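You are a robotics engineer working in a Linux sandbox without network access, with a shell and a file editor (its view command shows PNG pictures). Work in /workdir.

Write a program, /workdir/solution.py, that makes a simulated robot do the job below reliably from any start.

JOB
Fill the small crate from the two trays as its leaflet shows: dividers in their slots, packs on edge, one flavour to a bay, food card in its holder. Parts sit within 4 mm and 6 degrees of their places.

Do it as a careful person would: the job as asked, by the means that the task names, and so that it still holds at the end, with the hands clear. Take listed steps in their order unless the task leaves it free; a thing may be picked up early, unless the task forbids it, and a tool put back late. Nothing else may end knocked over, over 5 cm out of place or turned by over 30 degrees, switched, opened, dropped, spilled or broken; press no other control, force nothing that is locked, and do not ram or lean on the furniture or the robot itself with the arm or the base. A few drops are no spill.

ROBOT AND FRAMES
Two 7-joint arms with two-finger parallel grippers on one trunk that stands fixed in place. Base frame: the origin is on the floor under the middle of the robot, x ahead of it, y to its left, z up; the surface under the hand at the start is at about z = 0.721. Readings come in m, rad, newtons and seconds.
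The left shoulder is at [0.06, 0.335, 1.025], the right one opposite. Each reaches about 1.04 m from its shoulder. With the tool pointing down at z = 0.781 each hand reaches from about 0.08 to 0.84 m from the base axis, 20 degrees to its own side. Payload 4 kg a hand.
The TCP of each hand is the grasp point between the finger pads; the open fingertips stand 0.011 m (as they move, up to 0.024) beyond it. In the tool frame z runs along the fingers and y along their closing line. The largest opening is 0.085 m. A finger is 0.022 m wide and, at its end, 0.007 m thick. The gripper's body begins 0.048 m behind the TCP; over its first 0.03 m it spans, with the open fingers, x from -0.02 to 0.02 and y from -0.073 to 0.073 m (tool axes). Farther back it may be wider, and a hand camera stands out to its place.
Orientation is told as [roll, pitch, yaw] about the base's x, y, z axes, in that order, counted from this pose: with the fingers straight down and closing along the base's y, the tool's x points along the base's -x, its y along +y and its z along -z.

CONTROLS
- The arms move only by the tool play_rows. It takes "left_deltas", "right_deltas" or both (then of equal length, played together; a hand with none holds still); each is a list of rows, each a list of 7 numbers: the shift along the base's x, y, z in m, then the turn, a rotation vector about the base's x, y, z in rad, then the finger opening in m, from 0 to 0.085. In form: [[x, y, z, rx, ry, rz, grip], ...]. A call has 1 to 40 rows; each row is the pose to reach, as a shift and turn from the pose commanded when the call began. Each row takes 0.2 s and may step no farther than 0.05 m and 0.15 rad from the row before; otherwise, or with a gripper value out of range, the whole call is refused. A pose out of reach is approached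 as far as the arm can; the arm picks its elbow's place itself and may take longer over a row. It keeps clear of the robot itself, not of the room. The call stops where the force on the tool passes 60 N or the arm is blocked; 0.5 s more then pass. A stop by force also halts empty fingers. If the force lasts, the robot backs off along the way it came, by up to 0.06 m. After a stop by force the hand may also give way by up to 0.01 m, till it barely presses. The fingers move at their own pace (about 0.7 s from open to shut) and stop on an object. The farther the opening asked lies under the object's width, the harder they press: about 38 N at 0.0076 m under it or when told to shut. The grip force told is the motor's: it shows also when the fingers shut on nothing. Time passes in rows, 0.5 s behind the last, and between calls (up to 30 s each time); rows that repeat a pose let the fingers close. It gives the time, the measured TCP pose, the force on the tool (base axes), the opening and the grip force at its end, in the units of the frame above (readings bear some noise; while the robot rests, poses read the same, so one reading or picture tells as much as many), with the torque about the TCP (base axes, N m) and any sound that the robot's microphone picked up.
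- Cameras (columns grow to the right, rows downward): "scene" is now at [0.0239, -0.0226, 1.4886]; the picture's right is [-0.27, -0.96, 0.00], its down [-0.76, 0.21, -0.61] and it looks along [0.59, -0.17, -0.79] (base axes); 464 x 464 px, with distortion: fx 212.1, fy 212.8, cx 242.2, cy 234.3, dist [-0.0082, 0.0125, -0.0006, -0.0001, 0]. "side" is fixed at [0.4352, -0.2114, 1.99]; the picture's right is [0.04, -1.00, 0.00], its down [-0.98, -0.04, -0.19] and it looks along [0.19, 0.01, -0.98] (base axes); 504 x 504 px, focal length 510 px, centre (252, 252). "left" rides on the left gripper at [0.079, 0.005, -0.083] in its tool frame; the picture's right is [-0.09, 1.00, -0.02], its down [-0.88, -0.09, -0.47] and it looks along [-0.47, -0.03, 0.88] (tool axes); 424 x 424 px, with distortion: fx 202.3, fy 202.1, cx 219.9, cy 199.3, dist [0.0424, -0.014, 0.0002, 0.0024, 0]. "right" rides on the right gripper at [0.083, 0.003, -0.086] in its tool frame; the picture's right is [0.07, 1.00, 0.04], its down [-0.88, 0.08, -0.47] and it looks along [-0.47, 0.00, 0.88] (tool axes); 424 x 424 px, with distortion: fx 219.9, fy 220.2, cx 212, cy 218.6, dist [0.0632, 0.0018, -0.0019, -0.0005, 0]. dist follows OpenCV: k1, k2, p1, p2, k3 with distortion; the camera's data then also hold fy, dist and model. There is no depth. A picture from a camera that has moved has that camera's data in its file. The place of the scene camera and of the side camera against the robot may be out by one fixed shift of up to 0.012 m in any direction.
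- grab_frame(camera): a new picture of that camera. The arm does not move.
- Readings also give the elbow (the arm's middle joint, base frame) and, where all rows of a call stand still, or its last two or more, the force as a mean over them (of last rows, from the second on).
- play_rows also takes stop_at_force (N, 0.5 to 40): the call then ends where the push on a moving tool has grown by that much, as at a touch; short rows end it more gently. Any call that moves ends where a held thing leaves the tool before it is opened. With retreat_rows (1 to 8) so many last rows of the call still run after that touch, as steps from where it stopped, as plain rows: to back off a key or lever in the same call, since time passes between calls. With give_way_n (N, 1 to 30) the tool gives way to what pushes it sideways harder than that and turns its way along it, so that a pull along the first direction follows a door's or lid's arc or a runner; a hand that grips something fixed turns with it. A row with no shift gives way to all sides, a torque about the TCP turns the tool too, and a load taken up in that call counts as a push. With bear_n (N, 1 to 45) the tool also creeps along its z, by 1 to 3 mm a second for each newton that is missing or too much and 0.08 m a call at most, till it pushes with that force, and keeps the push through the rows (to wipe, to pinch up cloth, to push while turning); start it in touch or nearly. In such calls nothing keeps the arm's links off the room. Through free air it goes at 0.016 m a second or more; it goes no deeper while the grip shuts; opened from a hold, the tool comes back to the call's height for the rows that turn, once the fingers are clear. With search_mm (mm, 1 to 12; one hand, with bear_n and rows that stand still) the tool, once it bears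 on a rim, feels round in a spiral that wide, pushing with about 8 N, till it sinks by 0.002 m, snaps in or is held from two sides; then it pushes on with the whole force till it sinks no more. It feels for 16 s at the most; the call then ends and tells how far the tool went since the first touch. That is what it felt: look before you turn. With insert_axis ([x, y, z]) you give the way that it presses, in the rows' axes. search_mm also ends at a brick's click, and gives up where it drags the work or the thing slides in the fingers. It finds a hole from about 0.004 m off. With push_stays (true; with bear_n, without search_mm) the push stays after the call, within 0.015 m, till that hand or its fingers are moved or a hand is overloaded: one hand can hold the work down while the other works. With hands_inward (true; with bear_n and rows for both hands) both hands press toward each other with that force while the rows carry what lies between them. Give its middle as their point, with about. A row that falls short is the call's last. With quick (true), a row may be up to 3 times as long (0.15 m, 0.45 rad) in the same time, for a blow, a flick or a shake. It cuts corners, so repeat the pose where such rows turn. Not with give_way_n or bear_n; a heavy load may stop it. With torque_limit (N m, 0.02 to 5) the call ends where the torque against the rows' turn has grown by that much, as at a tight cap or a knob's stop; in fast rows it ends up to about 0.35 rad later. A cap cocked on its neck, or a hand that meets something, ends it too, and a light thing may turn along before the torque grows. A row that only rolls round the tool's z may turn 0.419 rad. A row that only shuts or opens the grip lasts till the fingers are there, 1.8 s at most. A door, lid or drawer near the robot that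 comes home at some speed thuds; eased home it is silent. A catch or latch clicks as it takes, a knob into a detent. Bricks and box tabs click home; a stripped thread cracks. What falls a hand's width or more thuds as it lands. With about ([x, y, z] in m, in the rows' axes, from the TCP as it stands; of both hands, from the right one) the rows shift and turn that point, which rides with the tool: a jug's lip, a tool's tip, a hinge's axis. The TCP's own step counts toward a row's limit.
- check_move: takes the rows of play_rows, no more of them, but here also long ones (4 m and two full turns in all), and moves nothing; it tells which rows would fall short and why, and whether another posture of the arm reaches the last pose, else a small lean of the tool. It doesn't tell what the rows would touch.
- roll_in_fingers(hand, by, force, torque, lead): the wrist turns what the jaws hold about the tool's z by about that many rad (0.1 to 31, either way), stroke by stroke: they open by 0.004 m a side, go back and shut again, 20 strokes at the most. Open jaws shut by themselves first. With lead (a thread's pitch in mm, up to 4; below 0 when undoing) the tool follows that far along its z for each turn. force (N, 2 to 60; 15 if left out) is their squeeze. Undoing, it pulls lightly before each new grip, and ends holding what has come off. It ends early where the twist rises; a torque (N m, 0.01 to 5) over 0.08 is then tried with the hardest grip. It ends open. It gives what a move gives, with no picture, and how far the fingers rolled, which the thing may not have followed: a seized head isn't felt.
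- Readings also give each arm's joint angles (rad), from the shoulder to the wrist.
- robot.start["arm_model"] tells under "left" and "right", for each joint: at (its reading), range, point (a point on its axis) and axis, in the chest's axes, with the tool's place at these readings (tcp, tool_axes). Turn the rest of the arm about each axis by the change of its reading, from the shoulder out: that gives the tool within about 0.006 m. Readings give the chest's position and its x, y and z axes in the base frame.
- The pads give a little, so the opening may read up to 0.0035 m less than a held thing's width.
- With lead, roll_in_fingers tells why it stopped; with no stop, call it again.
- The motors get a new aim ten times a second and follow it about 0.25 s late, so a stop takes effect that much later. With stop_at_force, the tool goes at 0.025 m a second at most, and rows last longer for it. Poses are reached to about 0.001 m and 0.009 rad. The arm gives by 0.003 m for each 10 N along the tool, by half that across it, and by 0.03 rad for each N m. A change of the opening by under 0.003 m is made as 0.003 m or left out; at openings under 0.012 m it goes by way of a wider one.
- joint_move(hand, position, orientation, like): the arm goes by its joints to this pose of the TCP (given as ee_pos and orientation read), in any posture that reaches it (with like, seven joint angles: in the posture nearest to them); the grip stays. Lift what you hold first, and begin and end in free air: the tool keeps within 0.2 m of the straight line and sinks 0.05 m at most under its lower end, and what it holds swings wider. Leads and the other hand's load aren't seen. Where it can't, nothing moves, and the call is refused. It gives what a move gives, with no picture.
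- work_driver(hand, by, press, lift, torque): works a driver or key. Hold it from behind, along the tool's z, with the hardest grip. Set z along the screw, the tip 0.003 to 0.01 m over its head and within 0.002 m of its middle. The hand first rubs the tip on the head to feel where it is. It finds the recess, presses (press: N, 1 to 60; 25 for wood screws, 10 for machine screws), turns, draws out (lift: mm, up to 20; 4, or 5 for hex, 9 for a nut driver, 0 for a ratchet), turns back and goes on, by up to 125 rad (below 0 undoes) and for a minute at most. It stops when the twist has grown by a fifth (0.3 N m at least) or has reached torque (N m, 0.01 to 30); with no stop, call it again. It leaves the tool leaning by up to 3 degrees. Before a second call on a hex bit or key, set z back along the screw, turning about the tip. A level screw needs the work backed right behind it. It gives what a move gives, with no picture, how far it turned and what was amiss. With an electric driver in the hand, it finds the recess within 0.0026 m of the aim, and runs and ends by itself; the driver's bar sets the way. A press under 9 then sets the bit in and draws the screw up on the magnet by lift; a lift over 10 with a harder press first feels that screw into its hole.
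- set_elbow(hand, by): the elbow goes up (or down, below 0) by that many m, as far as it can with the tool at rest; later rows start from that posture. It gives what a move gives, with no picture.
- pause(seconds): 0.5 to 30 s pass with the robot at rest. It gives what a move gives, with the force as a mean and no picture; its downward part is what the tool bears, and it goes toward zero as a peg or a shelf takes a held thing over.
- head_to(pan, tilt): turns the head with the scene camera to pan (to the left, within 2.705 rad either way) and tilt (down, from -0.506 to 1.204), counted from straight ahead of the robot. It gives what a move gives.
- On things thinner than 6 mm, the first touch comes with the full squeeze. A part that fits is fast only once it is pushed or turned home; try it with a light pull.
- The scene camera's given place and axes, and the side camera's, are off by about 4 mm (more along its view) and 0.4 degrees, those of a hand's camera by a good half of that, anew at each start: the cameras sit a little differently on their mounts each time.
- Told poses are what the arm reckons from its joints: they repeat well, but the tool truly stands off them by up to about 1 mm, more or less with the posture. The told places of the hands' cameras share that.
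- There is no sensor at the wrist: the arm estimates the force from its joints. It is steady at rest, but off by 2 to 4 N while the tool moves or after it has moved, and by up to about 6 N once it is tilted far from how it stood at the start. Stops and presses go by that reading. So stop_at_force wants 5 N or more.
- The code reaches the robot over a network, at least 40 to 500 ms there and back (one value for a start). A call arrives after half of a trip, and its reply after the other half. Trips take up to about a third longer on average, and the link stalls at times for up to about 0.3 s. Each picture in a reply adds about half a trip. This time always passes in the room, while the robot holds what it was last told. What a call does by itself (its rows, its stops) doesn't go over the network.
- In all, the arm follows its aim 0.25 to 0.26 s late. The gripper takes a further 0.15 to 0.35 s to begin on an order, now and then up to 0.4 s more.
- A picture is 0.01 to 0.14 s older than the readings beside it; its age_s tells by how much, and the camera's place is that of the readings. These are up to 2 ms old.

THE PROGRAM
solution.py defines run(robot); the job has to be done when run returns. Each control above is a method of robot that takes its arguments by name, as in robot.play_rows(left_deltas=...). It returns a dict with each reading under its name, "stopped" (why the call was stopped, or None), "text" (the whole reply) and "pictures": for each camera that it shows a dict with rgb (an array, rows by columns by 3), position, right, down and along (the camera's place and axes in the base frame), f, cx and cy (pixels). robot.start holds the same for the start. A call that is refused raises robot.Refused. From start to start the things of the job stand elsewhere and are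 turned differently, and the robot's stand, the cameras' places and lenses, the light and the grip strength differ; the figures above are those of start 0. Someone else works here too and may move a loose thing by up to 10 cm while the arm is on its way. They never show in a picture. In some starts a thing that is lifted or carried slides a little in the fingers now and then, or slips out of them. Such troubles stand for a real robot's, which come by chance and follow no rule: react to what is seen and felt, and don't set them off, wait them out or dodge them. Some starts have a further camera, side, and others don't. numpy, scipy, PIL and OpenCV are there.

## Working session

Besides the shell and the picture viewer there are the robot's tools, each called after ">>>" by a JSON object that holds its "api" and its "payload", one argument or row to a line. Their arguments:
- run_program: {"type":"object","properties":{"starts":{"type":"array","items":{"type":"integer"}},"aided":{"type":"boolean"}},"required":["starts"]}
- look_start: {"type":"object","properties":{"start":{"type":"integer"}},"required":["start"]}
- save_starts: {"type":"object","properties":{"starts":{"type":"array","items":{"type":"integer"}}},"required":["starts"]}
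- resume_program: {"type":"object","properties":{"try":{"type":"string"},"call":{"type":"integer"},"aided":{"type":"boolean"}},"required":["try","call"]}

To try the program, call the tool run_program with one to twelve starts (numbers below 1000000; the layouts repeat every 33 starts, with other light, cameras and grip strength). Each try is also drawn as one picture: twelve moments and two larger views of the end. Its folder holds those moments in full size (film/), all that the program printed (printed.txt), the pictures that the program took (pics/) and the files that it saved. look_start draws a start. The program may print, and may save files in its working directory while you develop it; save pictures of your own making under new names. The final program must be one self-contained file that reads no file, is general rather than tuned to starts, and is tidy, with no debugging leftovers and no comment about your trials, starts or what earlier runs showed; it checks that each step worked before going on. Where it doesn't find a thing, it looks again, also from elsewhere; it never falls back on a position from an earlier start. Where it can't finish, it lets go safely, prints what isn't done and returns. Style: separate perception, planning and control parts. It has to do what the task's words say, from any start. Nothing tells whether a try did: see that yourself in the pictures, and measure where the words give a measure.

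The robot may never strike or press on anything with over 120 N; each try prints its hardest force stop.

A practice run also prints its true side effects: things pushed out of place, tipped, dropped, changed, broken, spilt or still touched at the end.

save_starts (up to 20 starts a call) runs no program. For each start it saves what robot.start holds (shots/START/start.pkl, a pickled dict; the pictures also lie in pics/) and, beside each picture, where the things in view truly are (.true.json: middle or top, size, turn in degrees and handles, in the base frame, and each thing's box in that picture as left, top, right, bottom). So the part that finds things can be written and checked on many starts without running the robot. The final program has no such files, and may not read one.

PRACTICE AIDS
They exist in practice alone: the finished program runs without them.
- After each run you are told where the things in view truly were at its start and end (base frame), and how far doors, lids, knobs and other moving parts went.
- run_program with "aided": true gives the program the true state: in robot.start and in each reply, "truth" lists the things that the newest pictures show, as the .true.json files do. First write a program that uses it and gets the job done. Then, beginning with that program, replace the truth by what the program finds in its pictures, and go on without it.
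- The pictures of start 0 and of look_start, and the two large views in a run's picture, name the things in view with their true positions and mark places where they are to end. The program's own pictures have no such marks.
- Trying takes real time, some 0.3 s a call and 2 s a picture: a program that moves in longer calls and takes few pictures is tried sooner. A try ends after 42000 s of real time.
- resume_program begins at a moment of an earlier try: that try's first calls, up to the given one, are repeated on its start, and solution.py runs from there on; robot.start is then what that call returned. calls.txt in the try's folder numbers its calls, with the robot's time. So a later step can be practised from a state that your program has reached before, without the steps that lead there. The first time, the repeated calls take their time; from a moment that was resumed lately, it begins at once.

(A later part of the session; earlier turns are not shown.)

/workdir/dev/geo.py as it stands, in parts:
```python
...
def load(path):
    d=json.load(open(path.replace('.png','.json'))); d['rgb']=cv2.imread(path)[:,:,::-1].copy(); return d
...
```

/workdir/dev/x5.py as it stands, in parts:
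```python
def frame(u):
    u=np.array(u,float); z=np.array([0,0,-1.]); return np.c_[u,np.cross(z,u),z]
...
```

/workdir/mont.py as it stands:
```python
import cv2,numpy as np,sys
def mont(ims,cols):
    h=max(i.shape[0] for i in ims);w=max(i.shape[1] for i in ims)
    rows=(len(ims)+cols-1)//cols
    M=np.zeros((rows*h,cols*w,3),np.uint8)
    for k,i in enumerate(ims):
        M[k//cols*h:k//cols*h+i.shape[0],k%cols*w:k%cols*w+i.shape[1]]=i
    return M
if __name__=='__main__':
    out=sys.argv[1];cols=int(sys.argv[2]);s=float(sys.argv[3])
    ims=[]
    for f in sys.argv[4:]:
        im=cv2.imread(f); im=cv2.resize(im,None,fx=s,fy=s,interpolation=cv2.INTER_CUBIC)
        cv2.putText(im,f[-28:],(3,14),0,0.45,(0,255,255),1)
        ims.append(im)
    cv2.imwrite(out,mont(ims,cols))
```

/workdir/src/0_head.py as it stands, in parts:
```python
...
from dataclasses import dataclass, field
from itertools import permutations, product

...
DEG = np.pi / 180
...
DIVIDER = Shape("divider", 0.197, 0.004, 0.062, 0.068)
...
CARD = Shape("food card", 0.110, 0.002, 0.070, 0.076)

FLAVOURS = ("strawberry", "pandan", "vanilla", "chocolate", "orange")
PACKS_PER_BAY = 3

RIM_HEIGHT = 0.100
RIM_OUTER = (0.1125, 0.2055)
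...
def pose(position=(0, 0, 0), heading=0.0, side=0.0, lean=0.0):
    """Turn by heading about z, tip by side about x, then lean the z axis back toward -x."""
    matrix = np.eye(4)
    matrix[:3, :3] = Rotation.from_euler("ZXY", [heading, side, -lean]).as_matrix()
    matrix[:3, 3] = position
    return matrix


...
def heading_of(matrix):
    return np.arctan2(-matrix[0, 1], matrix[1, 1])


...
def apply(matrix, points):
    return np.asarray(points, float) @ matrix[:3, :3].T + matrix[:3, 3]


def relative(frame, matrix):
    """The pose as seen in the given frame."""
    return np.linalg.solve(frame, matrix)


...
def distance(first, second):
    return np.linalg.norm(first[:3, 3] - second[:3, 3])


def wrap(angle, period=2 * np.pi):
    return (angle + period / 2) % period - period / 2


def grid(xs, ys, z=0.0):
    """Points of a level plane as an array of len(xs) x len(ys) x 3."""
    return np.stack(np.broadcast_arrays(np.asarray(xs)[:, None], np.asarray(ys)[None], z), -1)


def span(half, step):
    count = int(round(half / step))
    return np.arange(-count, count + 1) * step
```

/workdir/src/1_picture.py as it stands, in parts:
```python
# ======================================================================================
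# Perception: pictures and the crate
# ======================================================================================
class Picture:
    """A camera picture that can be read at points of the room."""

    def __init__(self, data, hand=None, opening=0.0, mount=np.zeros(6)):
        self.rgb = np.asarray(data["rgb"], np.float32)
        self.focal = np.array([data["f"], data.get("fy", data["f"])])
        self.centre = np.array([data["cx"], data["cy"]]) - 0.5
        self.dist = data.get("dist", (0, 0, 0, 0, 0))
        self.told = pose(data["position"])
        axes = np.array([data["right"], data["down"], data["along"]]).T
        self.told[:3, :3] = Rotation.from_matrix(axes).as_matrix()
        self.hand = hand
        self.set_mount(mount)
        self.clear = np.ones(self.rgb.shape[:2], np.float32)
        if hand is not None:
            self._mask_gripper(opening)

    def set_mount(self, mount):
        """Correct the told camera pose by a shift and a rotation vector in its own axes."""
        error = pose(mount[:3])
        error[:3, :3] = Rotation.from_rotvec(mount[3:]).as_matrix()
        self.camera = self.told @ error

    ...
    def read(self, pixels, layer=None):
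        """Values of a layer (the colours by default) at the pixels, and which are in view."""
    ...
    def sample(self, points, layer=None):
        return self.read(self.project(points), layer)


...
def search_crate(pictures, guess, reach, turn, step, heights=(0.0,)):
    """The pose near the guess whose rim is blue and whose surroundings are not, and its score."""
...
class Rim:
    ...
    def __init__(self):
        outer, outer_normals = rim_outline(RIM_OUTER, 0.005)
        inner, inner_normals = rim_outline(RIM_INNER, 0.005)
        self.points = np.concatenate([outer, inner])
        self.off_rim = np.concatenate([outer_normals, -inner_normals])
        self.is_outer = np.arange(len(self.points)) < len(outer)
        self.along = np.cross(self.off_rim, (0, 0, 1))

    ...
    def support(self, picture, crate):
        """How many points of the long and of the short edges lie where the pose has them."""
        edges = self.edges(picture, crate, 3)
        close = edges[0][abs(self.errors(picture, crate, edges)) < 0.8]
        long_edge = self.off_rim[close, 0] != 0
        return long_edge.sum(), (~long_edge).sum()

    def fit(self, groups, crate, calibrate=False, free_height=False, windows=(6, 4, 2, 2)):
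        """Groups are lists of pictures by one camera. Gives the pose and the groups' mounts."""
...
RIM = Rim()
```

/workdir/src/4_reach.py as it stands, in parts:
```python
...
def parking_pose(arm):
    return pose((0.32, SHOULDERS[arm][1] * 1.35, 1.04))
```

```bash
cd /workdir; sed -i 's/pose((0.32, SHOULDERS\[arm\]\[1\] \* 1.35, 1.04))/pose((0.37, SHOULDERS[arm][1] * 1.35, 1.00))/' src/4_reach.py; cat > dev/d.py <<'E'
import sys,pickle,time,glob,os; sys.path.insert(0,'.')
exec(''.join(open(f).read() for f in sorted(glob.glob('src/*.py'))))
from mont import mont
np.set_printoptions(precision=2,suppress=True,linewidth=170)
def mk(d):
    p=Picture.__new__(Picture); p.__dict__.update(d); p.rgb=p.rgb.astype(np.float32); p.clear=p.clear.astype(np.float32); return p
def un(p):
    d={k:v for k,v in p.__dict__.items() if not k.startswith('_')}; d['rgb']=d['rgb'].astype(np.uint8); d['clear']=d['clear'].astype(np.uint8); return d
def show(im,g=0.7): return (np.clip(im/255.,0,1)**g*255).astype(np.uint8)[:,:,::-1].copy()
def surveys():
    for f in sorted(glob.glob('v/cal_*.pkl')):
        crate,out,T=pickle.load(open(f,'rb')); yield f[6:-4],crate,[(t,mk(d)) for t,d in out],T
def top(t):
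    h={'card divider':.031,'food card':.035}.get(t['name'],.044)
    return pose(np.array(t['centre'])+[0,0,h],t['yaw']*DEG)
E
cat > dev/t2.py <<'E'
exec(open('dev/d.py').read())
for f in sorted(glob.glob('runs/009*/log.pkl')):
    crate,out,T=pickle.load(open(f,'rb')); L=[(t,mk(d)) for t,d in out]; t0=time.time()
    G=[[p for t,p in L if t==h+' crate'] for h in('left','right')]
    c1,sc=search_crate(G[0]+G[1],crate,(0.028,0.028),3*DEG,0.004,span(0.016,0.004)); t1=time.time()
    c2,m=RIM.fit(G,c1,True,True); t2=time.time()
    cr=[t for t in T if 'small' in t['name']][0]; tc=pose(np.array(cr['centre'])-[0,0,.05],(cr['yaw']+90)*DEG)
    e=lambda a,b:np.r_[relative(a,b)[:3,3]*1000,heading_of(relative(a,b))/DEG]
    print(f[5:17],'search',e(c2,c1),round(sc,2),'truth',e(tc,c2),'t %.1f %.1f'%(t1-t0,t2-t1),'sup',min(sum(RIM.support(p,c2)) for p in G[0]+G[1]))
    for k in(0,1):
        c3,m3=RIM.fit([G[k]],c1,True,True)
        print('    mount',np.r_[m[k][:3]*1000,m[k][3:]/DEG],'alone',e(c2,c3),end=' ')
        for t,p in L:
            if t.startswith(('left','right')[k]): p.set_mount(m[k])
        E=np.array([e(c2,RIM.fit([[p]],c2,windows=(3,2))[0]) for p in G[k]]); print('single max',abs(E).max(0))
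    pickle.dump((c2,[(t,un(p)) for t,p in L],T),open('v/cal_'+f[14:16]+'.pkl','wb'))
ims=[]
for t,p in L[1:12]:
    im=show(p.rgb); im[p.clear<.5]//=2; im[p.clear<.5,1]+=40; ims.append(im)
cv2.imwrite('v/a.png',mont(ims,4))
E
rm -f v/a.png; python3 dev/t2.py
```

```text
009_start33/ search [ 0.48  1.27 -0.06 -0.17] 0.59 truth [ 4.43 -0.32 -0.94  0.17] t 1.4 0.3 sup 182
    mount [ 1.39 -1.82  0.67  0.1   0.09  0.13] alone [-0.19  0.22  0.11 -0.12] single max [0.25 0.11 0.43 0.02]
    mount [ 0.63 -0.98 -0.02  0.01 -0.13 -0.23] alone [-0.21 -0.17 -0.18  0.16] single max [0.34 0.49 0.26 0.04]
009_start37/ search [-0.07 -0.94  1.57  0.24] 0.51 truth [ 5.15  0.7  -1.57  0.42] t 1.5 0.4 sup 156
    mount [ 1.09 -3.14  4.13 -0.43  0.33 -0.08] alone [-0.32  0.18 -0.09 -0.2 ] single max [1.69 0.65 1.27 0.14]
    mount [-0.88  2.05  0.27 -0.14 -0.01 -0.03] alone [-0.05 -0.1  -0.15  0.05] single max [0.23 0.42 0.25 0.08]
009_start47/ search [-0.61 -1.78  0.89 -0.64] 0.6 truth [ 4.38  0.1  -1.89 -0.19] t 1.1 0.4 sup 194
    mount [ 1.89  2.13 -0.84 -0.07 -0.04 -0.23] alone [-0.47 -0.39  0.04 -0.18] single max [0.24 0.72 0.28 0.05]
    mount [ 0.67 -2.4  -0.22 -0.29  0.07  0.06] alone [ 0.3   0.32 -0.24 -0.15] single max [0.2  0.67 0.27 0.05]
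009_start50/ search [1.12 1.69 2.82 0.2 ] 0.53 truth [ 4.48  0.   -0.82  0.47] t 1.1 0.4 sup 158
    mount [ 2.49  2.42  4.61 -0.21 -0.02  0.05] alone [0.06 0.34 0.27 0.04] single max [0.3  0.73 0.41 0.07]
    mount [ 2.72 -0.51  3.33  0.03 -0.05 -0.22] alone [ 0.34 -0.52 -0.14 -0.11] single max [0.19 0.74 0.67 0.05]
009_start59/ search [ 0.12 -2.64  1.94 -0.42] 0.43 truth [ 3.44 -0.03 -1.94  0.5 ] t 1.5 0.4 sup 158
    mount [ 1.54 -0.6   0.64 -0.04 -0.23 -0.2 ] alone [ 0.07 -0.21 -0.    0.03] single max [0.16 1.13 0.27 0.08]
    mount [-2.2   1.39  2.15 -0.06  0.16 -0.31] alone [-0.23  0.2  -0.21  0.14] single max [0.21 0.53 0.25 0.05]
009_start61/ search [-0.51  0.49 -0.13 -0.04] 0.56 truth [ 3.59  0.25 -1.87 -0.38] t 1.4 0.4 sup 188
    mount [ 0.64  2.17  1.06  0.02  0.02 -0.28] alone [-0.01  0.5  -0.16 -0.07] single max [0.18 0.46 0.29 0.03]
    mount [ 4.15  2.55 -1.84  0.07 -0.05  0.02] alone [-0.02 -0.4  -0.12  0.04] single max [0.23 0.74 0.67 0.09]
009_start65/ search [-0.42 -3.26  2.87 -0.17] 0.55 truth [ 4.94 -0.14 -0.87 -0.08] t 1.2 0.4 sup 196
    mount [ 1.92  0.43 -0.52  0.1   0.04 -0.22] alone [ 0.11  0.2  -0.49 -0.01] single max [0.25 0.38 0.22 0.07]
    mount [-2.81  0.5   7.09 -0.24  0.28 -0.15] alone [ 0.2  -0.1   0.53 -0.13] single max [0.3  0.53 0.21 0.05]
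```

View /workdir/v/a.png

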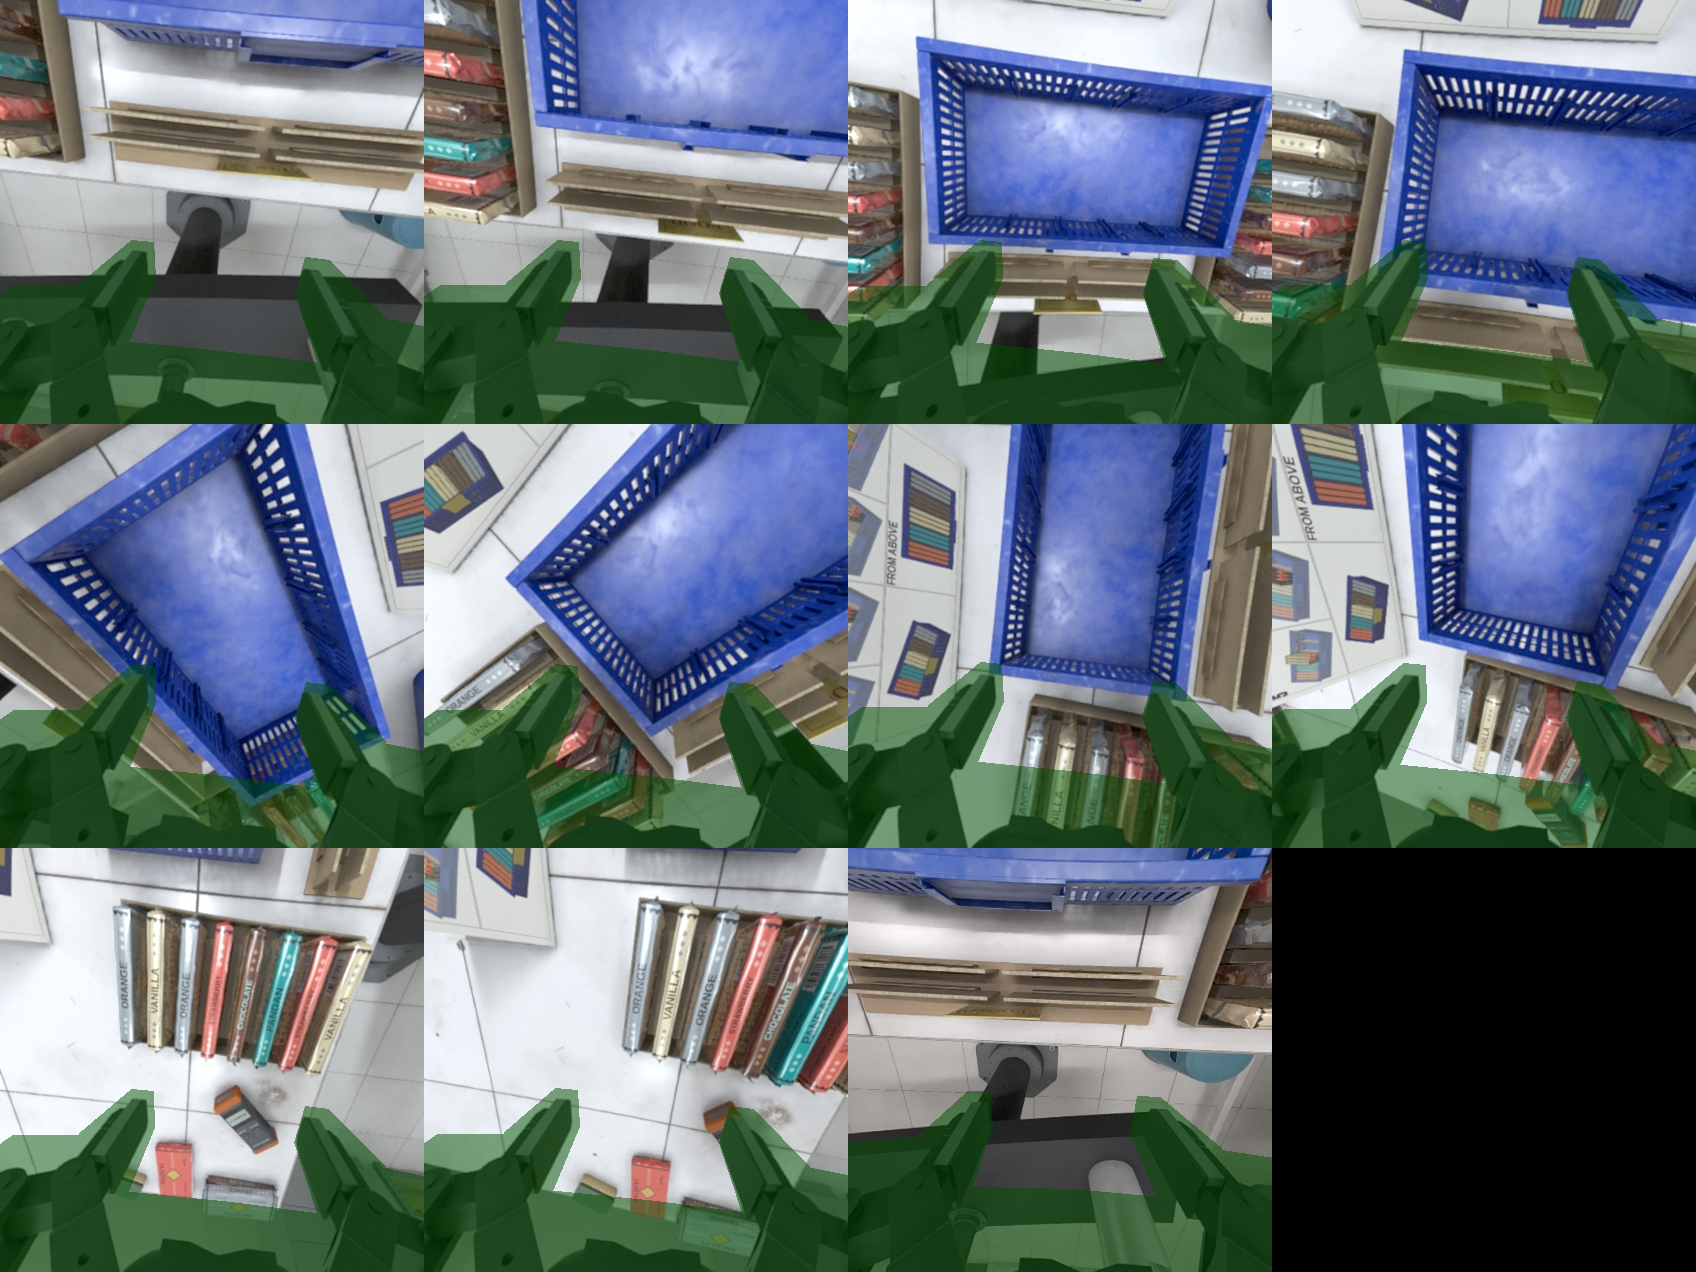

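```bash
cd /workdir; sed -i 's/^RIM_HEIGHT = 0.100/RIM_HEIGHT = 0.099/' src/0_head.py; sed -i 's/palm = \[.*/palm = [(0.02, 0.0, 0.078), (0.02, 0.05, 0.078), (0.035, 0.0, 0.11), (0.035, 0.05, 0.11)]/' src/1_picture.py; python3 dev/t2.py >/dev/null; cat > dev/t3.py <<'E'
exec(open('dev/d.py').read())
x,_=pickle.load(open('v/f_006_start15_left.pkl','rb')); m=np.r_[x[4:7]/1000,x[7:10]*DEG]
L=pickle.load(open('runs/007_start15/log.pkl','rb'))
ims=[]
def strip(p,T,s=6,hw=.016):
    P=grid(span(hw,.001/s),span(.105,.001/s))[...,[1,0,2]]
    v,ok=p.sample(apply(T,P)); im=show(v,0.8)
    for k in range(-100,101,10): cv2.line(im,(int((k+105)*s),0),(int((k+105)*s),10 if k%50 else 25),(0,255,0),1)
    for k in(-10,0,10): cv2.line(im,(0,int((k+hw*1000)*s)),(25,int((k+hw*1000)*s)),(0,255,0),1)
    return im
d=min(L,key=lambda d:abs(d['read']['time']-63.6)); p=Picture(d['pictures']['left'],mount=m)
for k in range(4): ims.append(strip(p,pose((0.468,0.347,0.8087),-87*DEG)@pose((0,(k-1)*0.04,0))))
d=min(L,key=lambda d:abs(d['read']['time']-97.1)); p=Picture(d['pictures']['left'],mount=m)
for k in (4,5): ims.append(strip(p,pose((0.468,0.347,0.8087),-87*DEG)@pose((0,(k-1)*0.04,0))))
cv2.imwrite('v/a.png',mont(ims,1))
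E
rm -f v/a.png; python3 dev/t3.py
```

```text
(no output)
```

View /workdir/v/a.png

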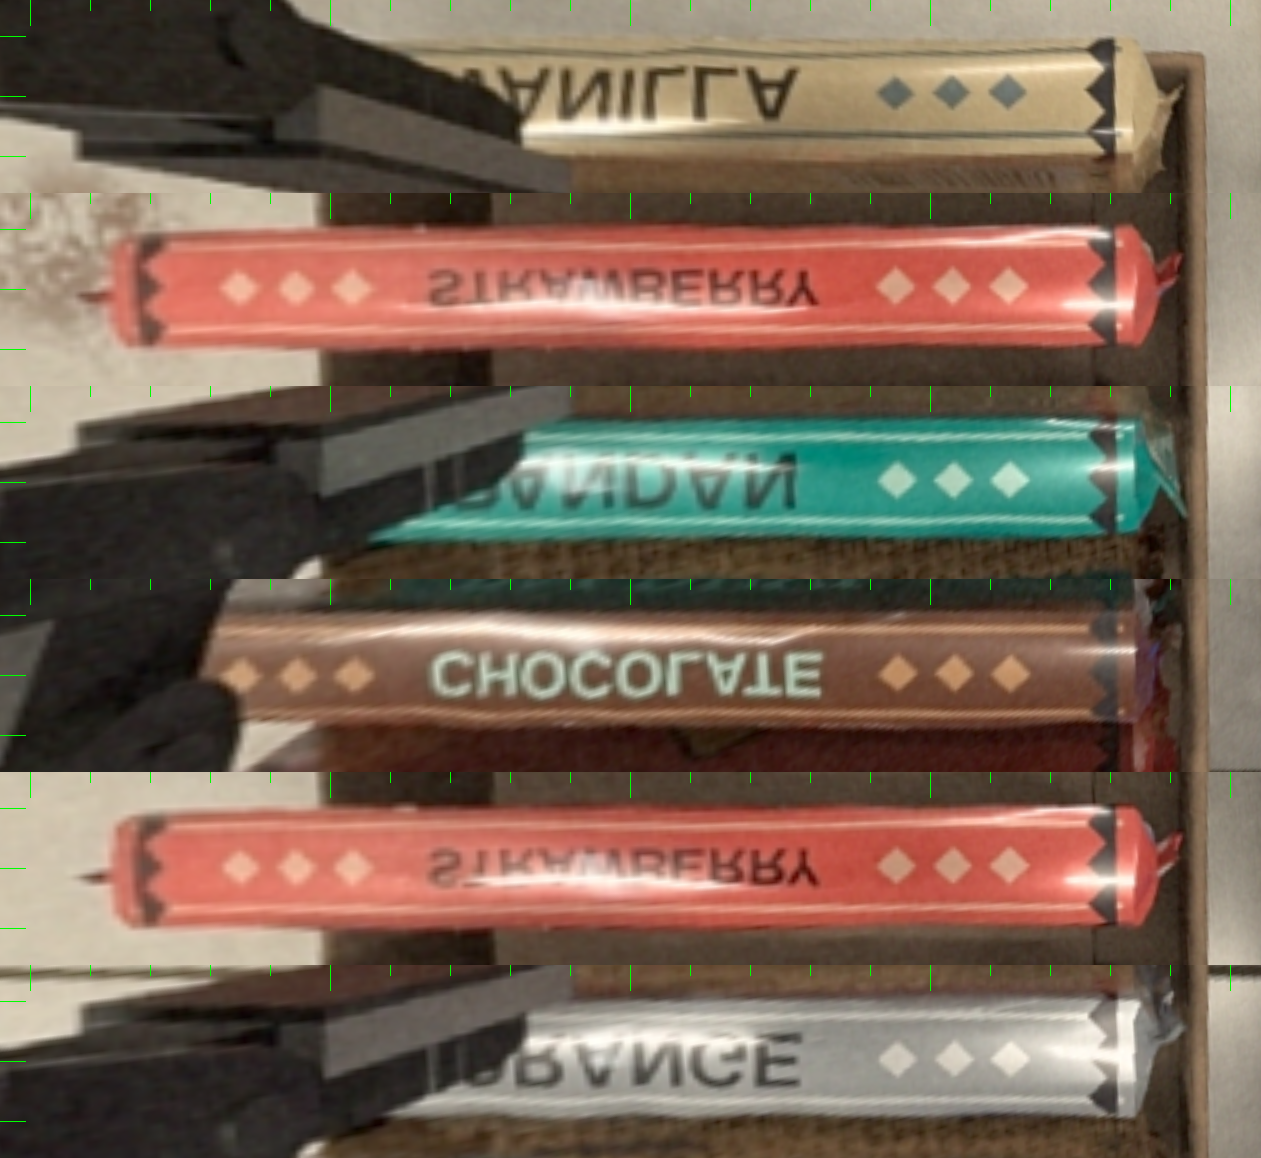

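```bash
cd /workdir; cat > dev/t4.py <<'E'
exec(open('dev/d.py').read())
ims=[]
for name,crate,L,T in surveys():
    if name not in('59','37','33','47'): continue
    for t,p in L:
        if 'rack' in t and (t.startswith('left')==(name in('33','47'))):
            F=crate@pose((-.195,0,.069)); v,ok=p.sample(apply(F,grid(-span(.07,.0006),-span(.24,.0006))))
            ims.append(show(v*ok[...,None],0.8))
cv2.imwrite('v/a.png',mont(ims,2))
E
rm -f v/a.png; python3 dev/t4.py
```

```text
(no output)
```

View /workdir/v/a.png

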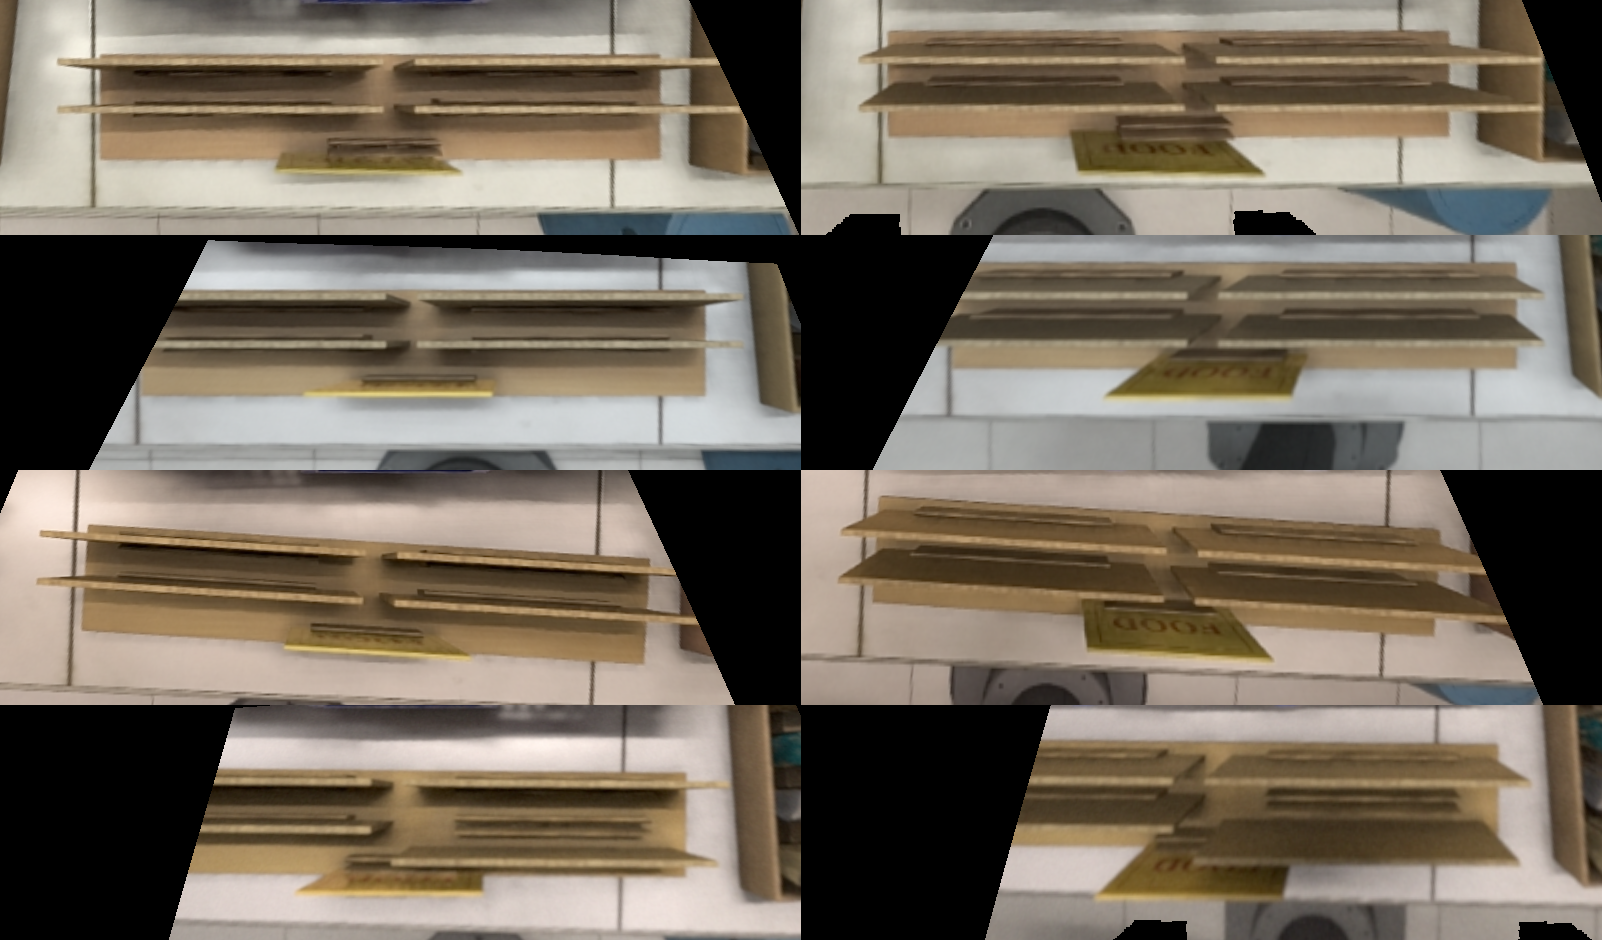

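```bash
cd /workdir; cat > src/2_parts.py <<'E'
# ======================================================================================
# Perception: packs, dividers and the card
# ======================================================================================

DIAMONDS_X, DIAMOND_PITCH, DIAMOND_HALF = 0.0547, 0.0094, 0.0032
ZIGZAG_X = 0.0817

# Wrapper colours against the white of the table, as log ratios: red/green, blue/green.
WRAPPER_HUES = {"strawberry": (0.85, -0.15), "pandan": (-1.3, -0.08), "vanilla": (0.05, -0.25),
                "chocolate": (0.35, -0.18), "orange": (-0.02, 0.04)}


def white_of(pictures):
    """The colour cast of a camera, from the bright, pale pixels of its pictures."""
    pixels = np.concatenate([p.rgb[::4, ::4][p.clear[::4, ::4] > 0] for p in pictures])
    pale = pixels[(pixels.min(1) > 0.68 * pixels.max(1)) & (pixels.max(1) < 250)]
    white = np.median(pale[pale[:, 1] >= np.median(pale[:, 1])], 0)
    return white / white[1]


def hue_of(colours, white):
    level = np.log(np.asarray(colours) / white + 10)
    return level[..., [0, 2]] - level[..., [1]]


def ripple(values, step):
    """What changes along the first axis within a diamond's pitch; this drops long glints."""
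    return values - uniform_filter1d(values, int(DIAMOND_PITCH / step) | 1, 0, mode="nearest")


def pack_print(xs, ys):
    """The diamonds and the dark zigzag that are printed on a pack's top edge."""
    x, y = np.meshgrid(abs(xs), abs(ys), indexing="ij")
    nearest = np.round((x - DIAMONDS_X) / DIAMOND_PITCH).clip(-1, 1) * DIAMOND_PITCH + DIAMONDS_X
    diamonds = np.clip((DIAMOND_HALF - abs(x - nearest) - y) / 0.002 + 0.5, 0, 1)
    teeth = ZIGZAG_X - 0.0047 + abs(wrap(y, 0.0065))
    zigzag = np.clip(np.minimum(x - teeth, ZIGZAG_X - x) / 0.0015 + 0.5, 0, 1)
    return diamonds, -zigzag


def print_patches(step):
    """For each end's diamonds and zigzag: its middle, its points' x and y, and its pattern."""
    patches = []
    for end, (kind, middle, half_x, half_y) in product((1, -1), ((0, DIAMONDS_X, 0.018, 0.004),
                                                                 (1, 0.077, 0.007, 0.007))):
        xs, ys = end * middle + span(half_x, step), span(half_y, step)
        patches.append((kind, xs, ys, pack_print(xs, ys)[kind].astype(np.float32)))
    return patches


def find_packs(pictures, frame, reach, turn, threshold=0.42):
    """Poses of the packs' top edges near the frame's level plane, best first."""
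    step = 0.001
    half = np.array(reach) + (0.086, 0.008)
    xs, ys = span(half[0], step), span(half[1], step)
    found = []
    for angle in span(turn, 2 * DEG):
        turned = frame @ pose(heading=angle)
        sums, counts = np.zeros((2, 4, len(xs), len(ys)), np.float32)
        for picture in pictures:
            grey, seen = picture.sample(apply(turned, grid(xs, ys)), picture.grey)
            detail = ripple(grey, step) + 0.004 * np.cos(np.arange(len(ys), dtype=np.float32))
            for index, (_, px, py, pattern) in enumerate(print_patches(step)):
                pad = [(n // 2, n // 2) for n in pattern.shape]
                match = cv2.matchTemplate(detail, ripple(pattern, step), cv2.TM_CCOEFF_NORMED)
                whole = cv2.erode(seen.astype(np.uint8), np.ones(pattern.shape, np.uint8))
                offset = -int(round(px.mean() / step))
                sums[index] += np.roll(np.pad(match, pad) * whole, offset, 0)
                counts[index] += np.roll(whole, offset, 0)
        means = sums / np.maximum(counts, 1)
        ends = np.maximum((counts[0] > 0) * 1.0 + (counts[2] > 0), 1.4)
        score = (0.7 * abs(means[0] + means[2]) + 0.3 * (means[1] + means[3])) / ends
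        score[abs(xs) > reach[0]] = score[:, abs(ys) > reach[1]] = 0
        peaks = (score > threshold) & (score >= cv2.dilate(score, np.ones((9, 9), np.uint8)))
        found += [(score[i, j], turned @ pose((xs[i], ys[j], 0))) for i, j in np.argwhere(peaks)]
    return keep_best(found, (0.16, 0.017))


def keep_best(found, apart):
    """Of overlapping (score, pose) pairs the best ones."""
    kept = []
    for score, top in sorted(found, key=lambda pair: -pair[0]):
        if all((abs(relative(other, top)[:2, 3]) > apart).any() for _, other in kept):
            kept.append((score, top))
    return kept


def print_match(picture, top):
    """Correlation of each patch of the print at this pose, and the normalised patch pairs."""
    pairs = []
    for kind, xs, ys, pattern in print_patches(0.0007):
        grey, seen = picture.sample(apply(top, grid(xs, ys)), picture.grey)
        seen_part, model = ripple(grey, 0.0007), ripple(pattern, 0.0007)
        pairs.append((seen_part / (np.linalg.norm(seen_part) + 1e-3),
                      model / np.linalg.norm(model), seen.all()))
    return pairs


def wrapper_hue(pictures, top, white):
    """The ground colour of a pack's top edge, and whether its diamonds are darker than that."""
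    xs = np.r_[0.036:0.076:0.002]
    points = apply(top, grid(np.r_[-xs, xs], (-0.0045, 0.0045)))
    colours = np.concatenate([c[seen] for c, seen in (p.sample(points) for p in pictures)])
    plain = colours[colours.min(1) <= np.percentile(colours.min(1), 60)]
    contrast = sum((seen * model).sum() for picture in pictures
                   for seen, model, whole in print_match(picture, top)[::2] if whole)
    return np.median(hue_of(plain, white), 0), contrast < 0


def strip_evidence(picture, frame, xs, ys, shape):
    """How much each point looks like the lit top edge of a thin part, and which are in view."""
    side = shape.thickness / 2 + 0.0016
    levels, seen = [], True
    for offset in (0, -side, side):
        colours, visible = picture.sample(apply(frame, grid(xs, ys + offset)))
        levels.append(np.log(uniform_filter1d(colours, 3, 0) / picture.white + 10))
        seen = seen & visible
    middle, steps = levels[0], levels[0] - np.stack(levels[1:])
    edges = np.sqrt((steps ** 2).mean(-1)).min(0)
    lit = steps[..., :2].mean(-1).max(0) > 0.03
    red, blue = middle[..., 0] - middle[..., 1], middle[..., 2] - middle[..., 1]
    tinted = (blue < (-0.35 if shape is CARD else -0.06)) & (red > -0.1) & (red < 0.35)
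    return np.tanh(edges / 0.15) * lit * tinted * seen, seen


def find_strips(pictures, frame, reach, turn, shape, threshold=0.3):
    """Poses of the top edges of dividers or cards near the frame's level plane, best first."""
    step = 0.002
    xs, ys = span(reach[0] + shape.length / 2 + 0.012, step), span(reach[1], 0.0005)
    body, beyond = int(shape.length / step) | 1, 5
    weights = np.r_[np.full(beyond, -1.0), np.ones(body), np.full(beyond, -1.0)] / body
    found = []
    for angle in span(turn, 0.6 * DEG):
        turned = frame @ pose(heading=angle)
        views = [strip_evidence(picture, turned, xs, ys, shape) for picture in pictures]
        count = sum(seen for _, seen in views)
        evidence = sum(e for e, _ in views) / np.maximum(count, min(2, len(pictures)))
        score = cv2.filter2D(evidence, -1, weights[:, None], borderType=cv2.BORDER_CONSTANT)
        score[abs(xs) > reach[0]] = 0
        peaks = (score > threshold) & (score >= cv2.dilate(score, np.ones((21, 9), np.uint8)))
        found += [(score[i, j], turned @ pose((xs[i], ys[j], 0))) for i, j in np.argwhere(peaks)]
    return keep_best(found, (0.9 * shape.length, 0.011))


E
python3 - <<'E'
s=open('/workdir/src/1_picture.py').read()
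s=s.replace("def __init__(self, data, hand=None, opening=0.0, mount=np.zeros(6)):","def __init__(self, data, hand=None, opening=0.0, mount=np.zeros(6), white=np.ones(3)):")
s=s.replace("        self.hand = hand\n","        self.hand, self.white = hand, white\n")
s=s.replace("    def set_mount(self","    @cached_property\n    def grey(self):\n        return np.log(cv2.GaussianBlur(self.rgb[..., :2].mean(-1), (0, 0), 0.5) + 20)\n\n    def set_mount(self")
open('/workdir/src/1_picture.py','w').write(s)
s=open('/workdir/src/0_head.py').read()
s=s.replace("from itertools","from functools import cached_property\nfrom itertools")
open('/workdir/src/0_head.py','w').write(s)
E
sed -i "s/if not k.startswith('_')/if k!='grey'/" dev/d.py
cat > dev/t5.py <<'E'
exec(open('dev/d.py').read())
def err(T,top_,word):
    c=[top(t) for t in T if word in t['name']]; t=min(c,key=lambda c:distance(c,top_))
    if distance(t,top_)>0.02: return '-'
    r=relative(t,top_); return '(%.0f %.0f %.0f)'%(r[0,3]*1e3,r[1,3]*1e3,wrap(heading_of(r),np.pi)/DEG)
for name,crate,L,T in surveys():
    for h in('left','right'):
        w=white_of([p for t,p in L if t.startswith(h)])
        for t,p in L:
            if t.startswith(h): p.white=w
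    t0=time.time()
    if 'p' in sys.argv[1]:
      for h,s in(('left',1),('right',-1)):
        P=[p for t,p in L if t==h+' tray']
        F=find_packs(P,crate@pose((-.06,.36*s,.092),np.pi/2),(.11,.22),16*DEG,0.3)
        F.sort(key=lambda f:relative(crate,f[1])[0,3])
        print(name,h[0],' '.join('%.2f%s'%(sc,err(T,tp,'pack')) for sc,tp in F),'%.1fs'%(time.time()-t0))
        if 'c' in sys.argv[1]: print('      ',' '.join('%.2f,%.2f%s'%(*hh,'D' if d else '') for hh,d in(wrapper_hue(P,tp,P[0].white) for sc,tp in F if sc>.42)))
    if 's' in sys.argv[1]:
      P=[p for t,p in L if 'rack' in t]
      for sh,word in((DIVIDER,'divider'),(CARD,'food')):
        F=find_strips(P,crate@pose((-.195,0,sh.rest_top),np.pi/2),(.16,.07),9*DEG,sh,0.15)
        print(name,word,' '.join('%.2f%s'%(sc,err(T,tp,word)) for sc,tp in F[:6]),'%.1fs'%(time.time()-t0))
E
python3 dev/t5.py pcs
```

```text
33 l 0.40- 0.36- 0.34- 0.77(0 0 0) 0.34- 0.41(-2 -19 20) 0.79(1 1 0) 0.75(0 -0 0) 0.34- 0.36- 0.68(-0 0 0) 0.77(-1 0 0) 0.67(-0 1 0) 0.69(-1 -0 0) 0.34- 0.35- 0.73- 0.7s
       0.07,-0.26D 0.79,-0.44 -1.07,0.11 0.36,-0.34 0.82,-0.46 -0.04,0.07 0.45,-0.52 0.44,-0.49
33 r 0.32- 0.31- 0.30- 0.80- 0.39- 0.76(-1 -1 0) 0.37(-4 -18 16) 0.79- 0.32- 0.76- 0.75- 0.36- 0.72(0 1 -1) 0.37(3 -19 17) 0.66(0 0 -1) 0.35- 1.4s
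       -0.04,0.04 -1.08,0.06 0.07,-0.25D 0.67,-0.25 -0.04,0.05 -0.92,0.07 0.06,-0.22D
33 divider 0.93(-2 1 0) 0.88(4 -1 0) 0.88(-1 -0 -0) 0.76(4 -0 0) 0.56- 0.51- 3.7s
33 food 0.84(-2 -1 1) 0.28- 0.26- 0.16- 0.16(-9 -17 -2) 5.6s
37 l 0.45- 0.34- 0.32- 0.41(0 -17 15) 0.76(-2 1 -1) 0.39(-4 -19 19) 0.77(-1 -1 -1) 0.32- 0.71(-0 -0 -1) 0.66(-2 -0 -1) 0.32- 0.33- 0.75(-1 -1 -1) 0.70(-1 -1 -1) 0.32- 0.71- 0.31- 0.71- 0.7s
       0.01,-0.01D 0.07,-0.17D 0.75,-0.03 -1.06,-0.05 0.34,-0.14 0.68,-0.02 -0.05,0.04 -0.05,0.04 0.73,-0.03
37 r 0.34- 0.33- 0.71- 0.33- 0.31- 0.76- 0.64(-0 0 -2) 0.34- 0.39(3 19 -20) 0.32- 0.56- 0.56(1 2 2) 0.39(-1 -17 -16) 0.60(0 -2 -2) 0.41(-3 -19 -20) 0.63(1 -3 -2) 0.36- 1.5s
       0.36,-0.17 -0.06,0.04 -0.86,-0.05 0.08,-0.19D 0.29,-0.12 0.05,-0.14D -0.95,-0.04
37 divider 0.92(4 1 0) 0.89(6 -1 0) 0.85- 0.75- 0.75(6 0 -0) 0.59- 3.7s
37 food 0.92(0 -1 0) 0.36- 0.30- 0.25- 5.5s
47 l 0.31- 0.38- 0.36- 0.75(2 -0 -0) 0.36- 0.45(-1 -19 20) 0.77(1 1 -0) 0.75(1 1 -0) 0.30- 0.66(1 0 -0) 0.76(1 0 -0) 0.75(0 0 -0) 0.31- 0.76- 0.34- 0.81- 0.32- 0.6s
       0.06,-0.19D 0.55,-0.23D 0.71,-0.28 -1.04,0.08 0.36,-0.30 0.70,-0.25 -0.03,0.06 -0.03,0.06 -0.03,0.06
47 r 0.32- 0.33- 0.74- 0.34- 0.79(1 0 1) 0.34- 0.33(2 16 -3) 0.74(-1 -1 1) 0.30- 0.79(0 0 1) 0.35- 0.73- 0.31- 0.69(1 -1 1) 0.71- 1.2s
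       0.06,-0.20D 0.06,-0.19D -0.96,0.10 -0.88,0.10 0.60,-0.23 0.30,-0.23 0.30,-0.22
47 divider 0.92(2 1 -0) 0.91(-1 -1 0) 0.91(1 -0 0) 0.78(2 3 0) 0.53- 0.53- 3.5s
47 food 0.89(-1 -2 0) 0.55- 0.52- 0.47- 0.46- 0.43- 5.4s
50 l 0.30- 0.37- 0.33- 0.32- 0.33- 0.38- 0.79(-0 1 0) 0.45- 0.78(-0 0 0) 0.73(-0 0 0) 0.31- 0.66(-0 -0 0) 0.75(-0 1 0) 0.35- 0.72(-0 0 0) 0.73- 0.30- 0.76- 0.7s
       0.07,-0.18D 0.28,-0.21D 0.78,0.05 -1.30,-0.08 0.37,-0.09 0.77,0.06 -0.06,0.05 -0.06,0.05 0.89,0.06
50 r 0.32- 0.36- 0.41- 0.32- 0.35- 0.71(-1 -1 -2) 0.40- 0.74(2 0 -1) 0.34- 0.43- 0.79- 0.45- 0.36- 0.73(0 0 -1) 0.72- 0.40(4 -19 -19) 0.74(1 0 -1) 0.38- 0.65- 1.6s
       0.32,-0.14 -0.93,-0.05 -0.80,-0.05D 0.08,-0.18D -0.12,-0.05 -0.89,-0.04 -0.06,0.05 0.06,-0.15D 0.35,-0.11
50 divider 0.93(1 -0 0) 0.93(-0 0 0) 0.93(2 0 0) 0.88(4 0 0) 0.72- 0.66- 3.9s
50 food 0.89(-1 -2 0) 0.25- 0.24- 5.7s
59 l 0.32- 0.38- 0.36- 0.79(1 -0 -0) 0.37- 0.36- 0.80(1 -1 -0) 0.34- 0.76(1 -1 -0) 0.34- 0.72(0 -2 -0) 0.41- 0.78(0 -1 -0) 0.70(0 -1 -0) 0.73(1 -0 -0) 0.32(-2 18 18) 0.38- 0.70(-0 -1 -0) 0.6s
       0.06,-0.24D 0.79,-0.20 -1.09,-0.02 0.37,-0.29 0.71,-0.18 -0.05,0.01 -0.96,-0.02 0.06,-0.24D
59 r 0.31- 0.36- 0.79- 0.35- 0.44- 0.35- 0.80- 0.33- 0.37- 0.79(-0 -1 1) 0.38- 0.73- 0.40- 0.70(0 1 1) 0.33- 0.72- 0.82- 0.31- 1.2s
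       0.05,-0.26D 0.05,-0.21D -0.03,0.01 -0.91,0.07 0.32,-0.34 0.30,-0.35 -0.04,0.02 0.61,-0.32
59 divider 0.96(1 1 -0) 0.88(-3 1 -1) 0.87(2 0 1) 0.85(-4 1 1) 0.64- 0.60- 3.4s
59 food 0.88(1 -1 1) 0.76- 0.64- 0.59- 0.49- 0.49- 5.3s
61 l 0.32- 0.36- 0.40- 0.39- 0.36- 0.33(-4 -19 -18) 0.85(-1 -2 -0) 0.40(-4 18 -20) 0.80(0 -2 -0) 0.37- 0.75(-1 -2 -0) 0.76(-1 -2 -0) 0.31- 0.79(-1 -1 -0) 0.80(-1 -2 -0) 0.32- 0.77(-1 -2 -0) 0.35- 0.73(-0 -2 -0) 0.7s
       0.09,-0.25D 0.89,-0.17 -1.40,-0.02 0.47,-0.29 0.89,-0.17 -0.04,0.03 -1.47,-0.02 0.08,-0.23D
61 r 0.34- 0.34- 0.80- 0.37- 0.75- 0.35- 0.76- 0.32- 0.70(-1 -0 1) 0.32- 0.61- 0.65(0 -1 1) 0.35- 0.68- 0.32- 1.4s
       -0.06,0.04 0.08,-0.22D -0.06,0.04 -0.92,-0.04 0.36,-0.14 0.36,-0.15 0.72,-0.03
61 divider 0.93(5 0 -0) 0.86(5 0 0) 0.84- 0.65(-1 -1 1) 0.61- 0.60- 3.5s
61 food 0.85(-1 0 0) 0.42- 0.41- 0.23- 5.2s
65 l 0.31- 0.38- 0.36- 0.83(0 0 1) 0.31- 0.44- 0.34- 0.75(-1 -1 1) 0.40- 0.77(0 -0 1) 0.35- 0.71(-1 -0 1) 0.31- 0.75(0 -1 1) 0.69(-1 -1 1) 0.38(-3 19 19) 0.78(0 -0 1) 0.38- 0.69- 0.34- 0.6s
       0.07,-0.20D 0.50,-0.14D 0.71,-0.13 -1.01,-0.01 0.33,-0.18 0.69,-0.10 -0.06,0.05 0.06,-0.19D -0.06,0.05
65 r 0.30- 0.35- 0.35- 0.80- 0.30- 0.72- 0.32- 0.77- 0.77- 0.35- 0.65(1 0 -0) 0.31- 0.72(1 0 -0) 0.37- 0.74(-0 0 -0) 0.30- 1.2s
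       0.08,-0.20D 0.40,-0.19 -0.05,0.02 0.83,0.01 0.34,-0.12 -1.03,-0.07 -1.09,-0.08
65 divider 0.90(3 -1 -0) 0.90(1 -0 -0) 0.89(5 3 -0) 0.83(7 -3 -0) 0.65- 0.46- 3.5s
65 food 0.88(0 -2 -0) 0.25- 5.4s
```

```bash
cd /workdir; python3 - <<'E'
s=open('/workdir/src/2_parts.py').read()
a=s.index('def strip_evidence'); b=s.index('def find_strips')
s=s[:a]+'''def strip_evidence(picture, frame, xs, ys, shape):
    """How much each point looks like the lit top edge of a thin part, and which are in view."""
    inside, outside = shape.thickness / 2 - 0.0010, shape.thickness / 2 + 0.0014
    points = apply(frame, grid(xs, ys))
    levels, seen = [], True
    for offset in (-inside, inside, -outside, outside):
        colours, visible = picture.sample(points + frame[:3, 1] * offset)
        levels.append(np.log(uniform_filter1d(colours, 3, 0) / picture.white + 10))
        seen = seen & visible
    steps = np.stack(levels[:2]) - np.stack(levels[2:])
    uneven = np.sqrt(((levels[0] - levels[1]) ** 2).mean(-1))
    edges = np.sqrt((steps ** 2).mean(-1)).min(0) - 0.5 * uneven
    lit = steps[..., :2].mean(-1).max(0) > 0.03
    middle = (levels[0] + levels[1]) / 2
    red, blue = middle[..., 0] - middle[..., 1], middle[..., 2] - middle[..., 1]
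    tinted = (blue < (-0.35 if shape is CARD else -0.06)) & (red > -0.1) & (red < 0.35)
    return np.tanh(edges.clip(0) / 0.15) * lit * tinted * seen, seen


'''+s[b:]
s=s.replace("evidence = sum(e for e, _ in views) / np.maximum(count, min(2, len(pictures)))","evidence = sum(np.sqrt(e) for e, _ in views) / np.maximum(count, min(2, len(pictures)))\n        evidence = evidence ** 2")
s=s.replace("threshold=0.42","threshold=0.5")
open('/workdir/src/2_parts.py','w').write(s)
E
python3 dev/t5.py s
```

```text
33 divider 0.89(-2 0 0) 0.82(-0 -0 0) 0.81(4 -1 0) 0.61(2 0 0) 0.20- 0.16- 3.9s
33 food 0.82(-2 -1 1) 6.8s
37 divider 0.89(2 1 0) 0.85(8 -0 0) 0.77- 0.34- 0.32(-0 -12 0) 0.26- 4.1s
37 food 0.90(0 -1 0) 0.15- 7.2s
47 divider 0.89(1 -1 0) 0.86(4 1 0) 0.81(1 -0 0) 0.50(2 0 0) 0.19- 3.1s
47 food 0.88(1 -2 1) 0.45- 0.43- 0.36- 0.30- 0.16- 5.7s
50 divider 0.92(1 -0 0) 0.90(2 -0 0) 0.89(-0 1 0) 0.81(2 -1 0) 0.56- 0.21(-2 -14 9) 3.2s
50 food 0.88(-1 -2 0) 5.9s
59 divider 0.85(3 -0 -0) 0.84(-2 1 -0) 0.83(2 0 -0) 0.72(-2 1 -0) 0.33- 0.22- 3.2s
59 food 0.86(-1 -1 1) 0.75- 0.64- 0.58- 0.39- 0.37- 6.0s
61 divider 0.86(1 1 -0) 0.76(1 -0 0) 0.74(1 0 0) 0.62(1 -1 0) 0.25- 0.17- 3.2s
61 food 0.78(-1 -1 -0) 0.20- 0.20- 5.9s
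65 divider 0.88(1 -0 -0) 0.87(3 -1 -0) 0.72(1 0 -0) 0.67(3 -0 -0) 0.20- 0.16- 3.2s
65 food 0.85(0 -2 -0) 5.8s
```

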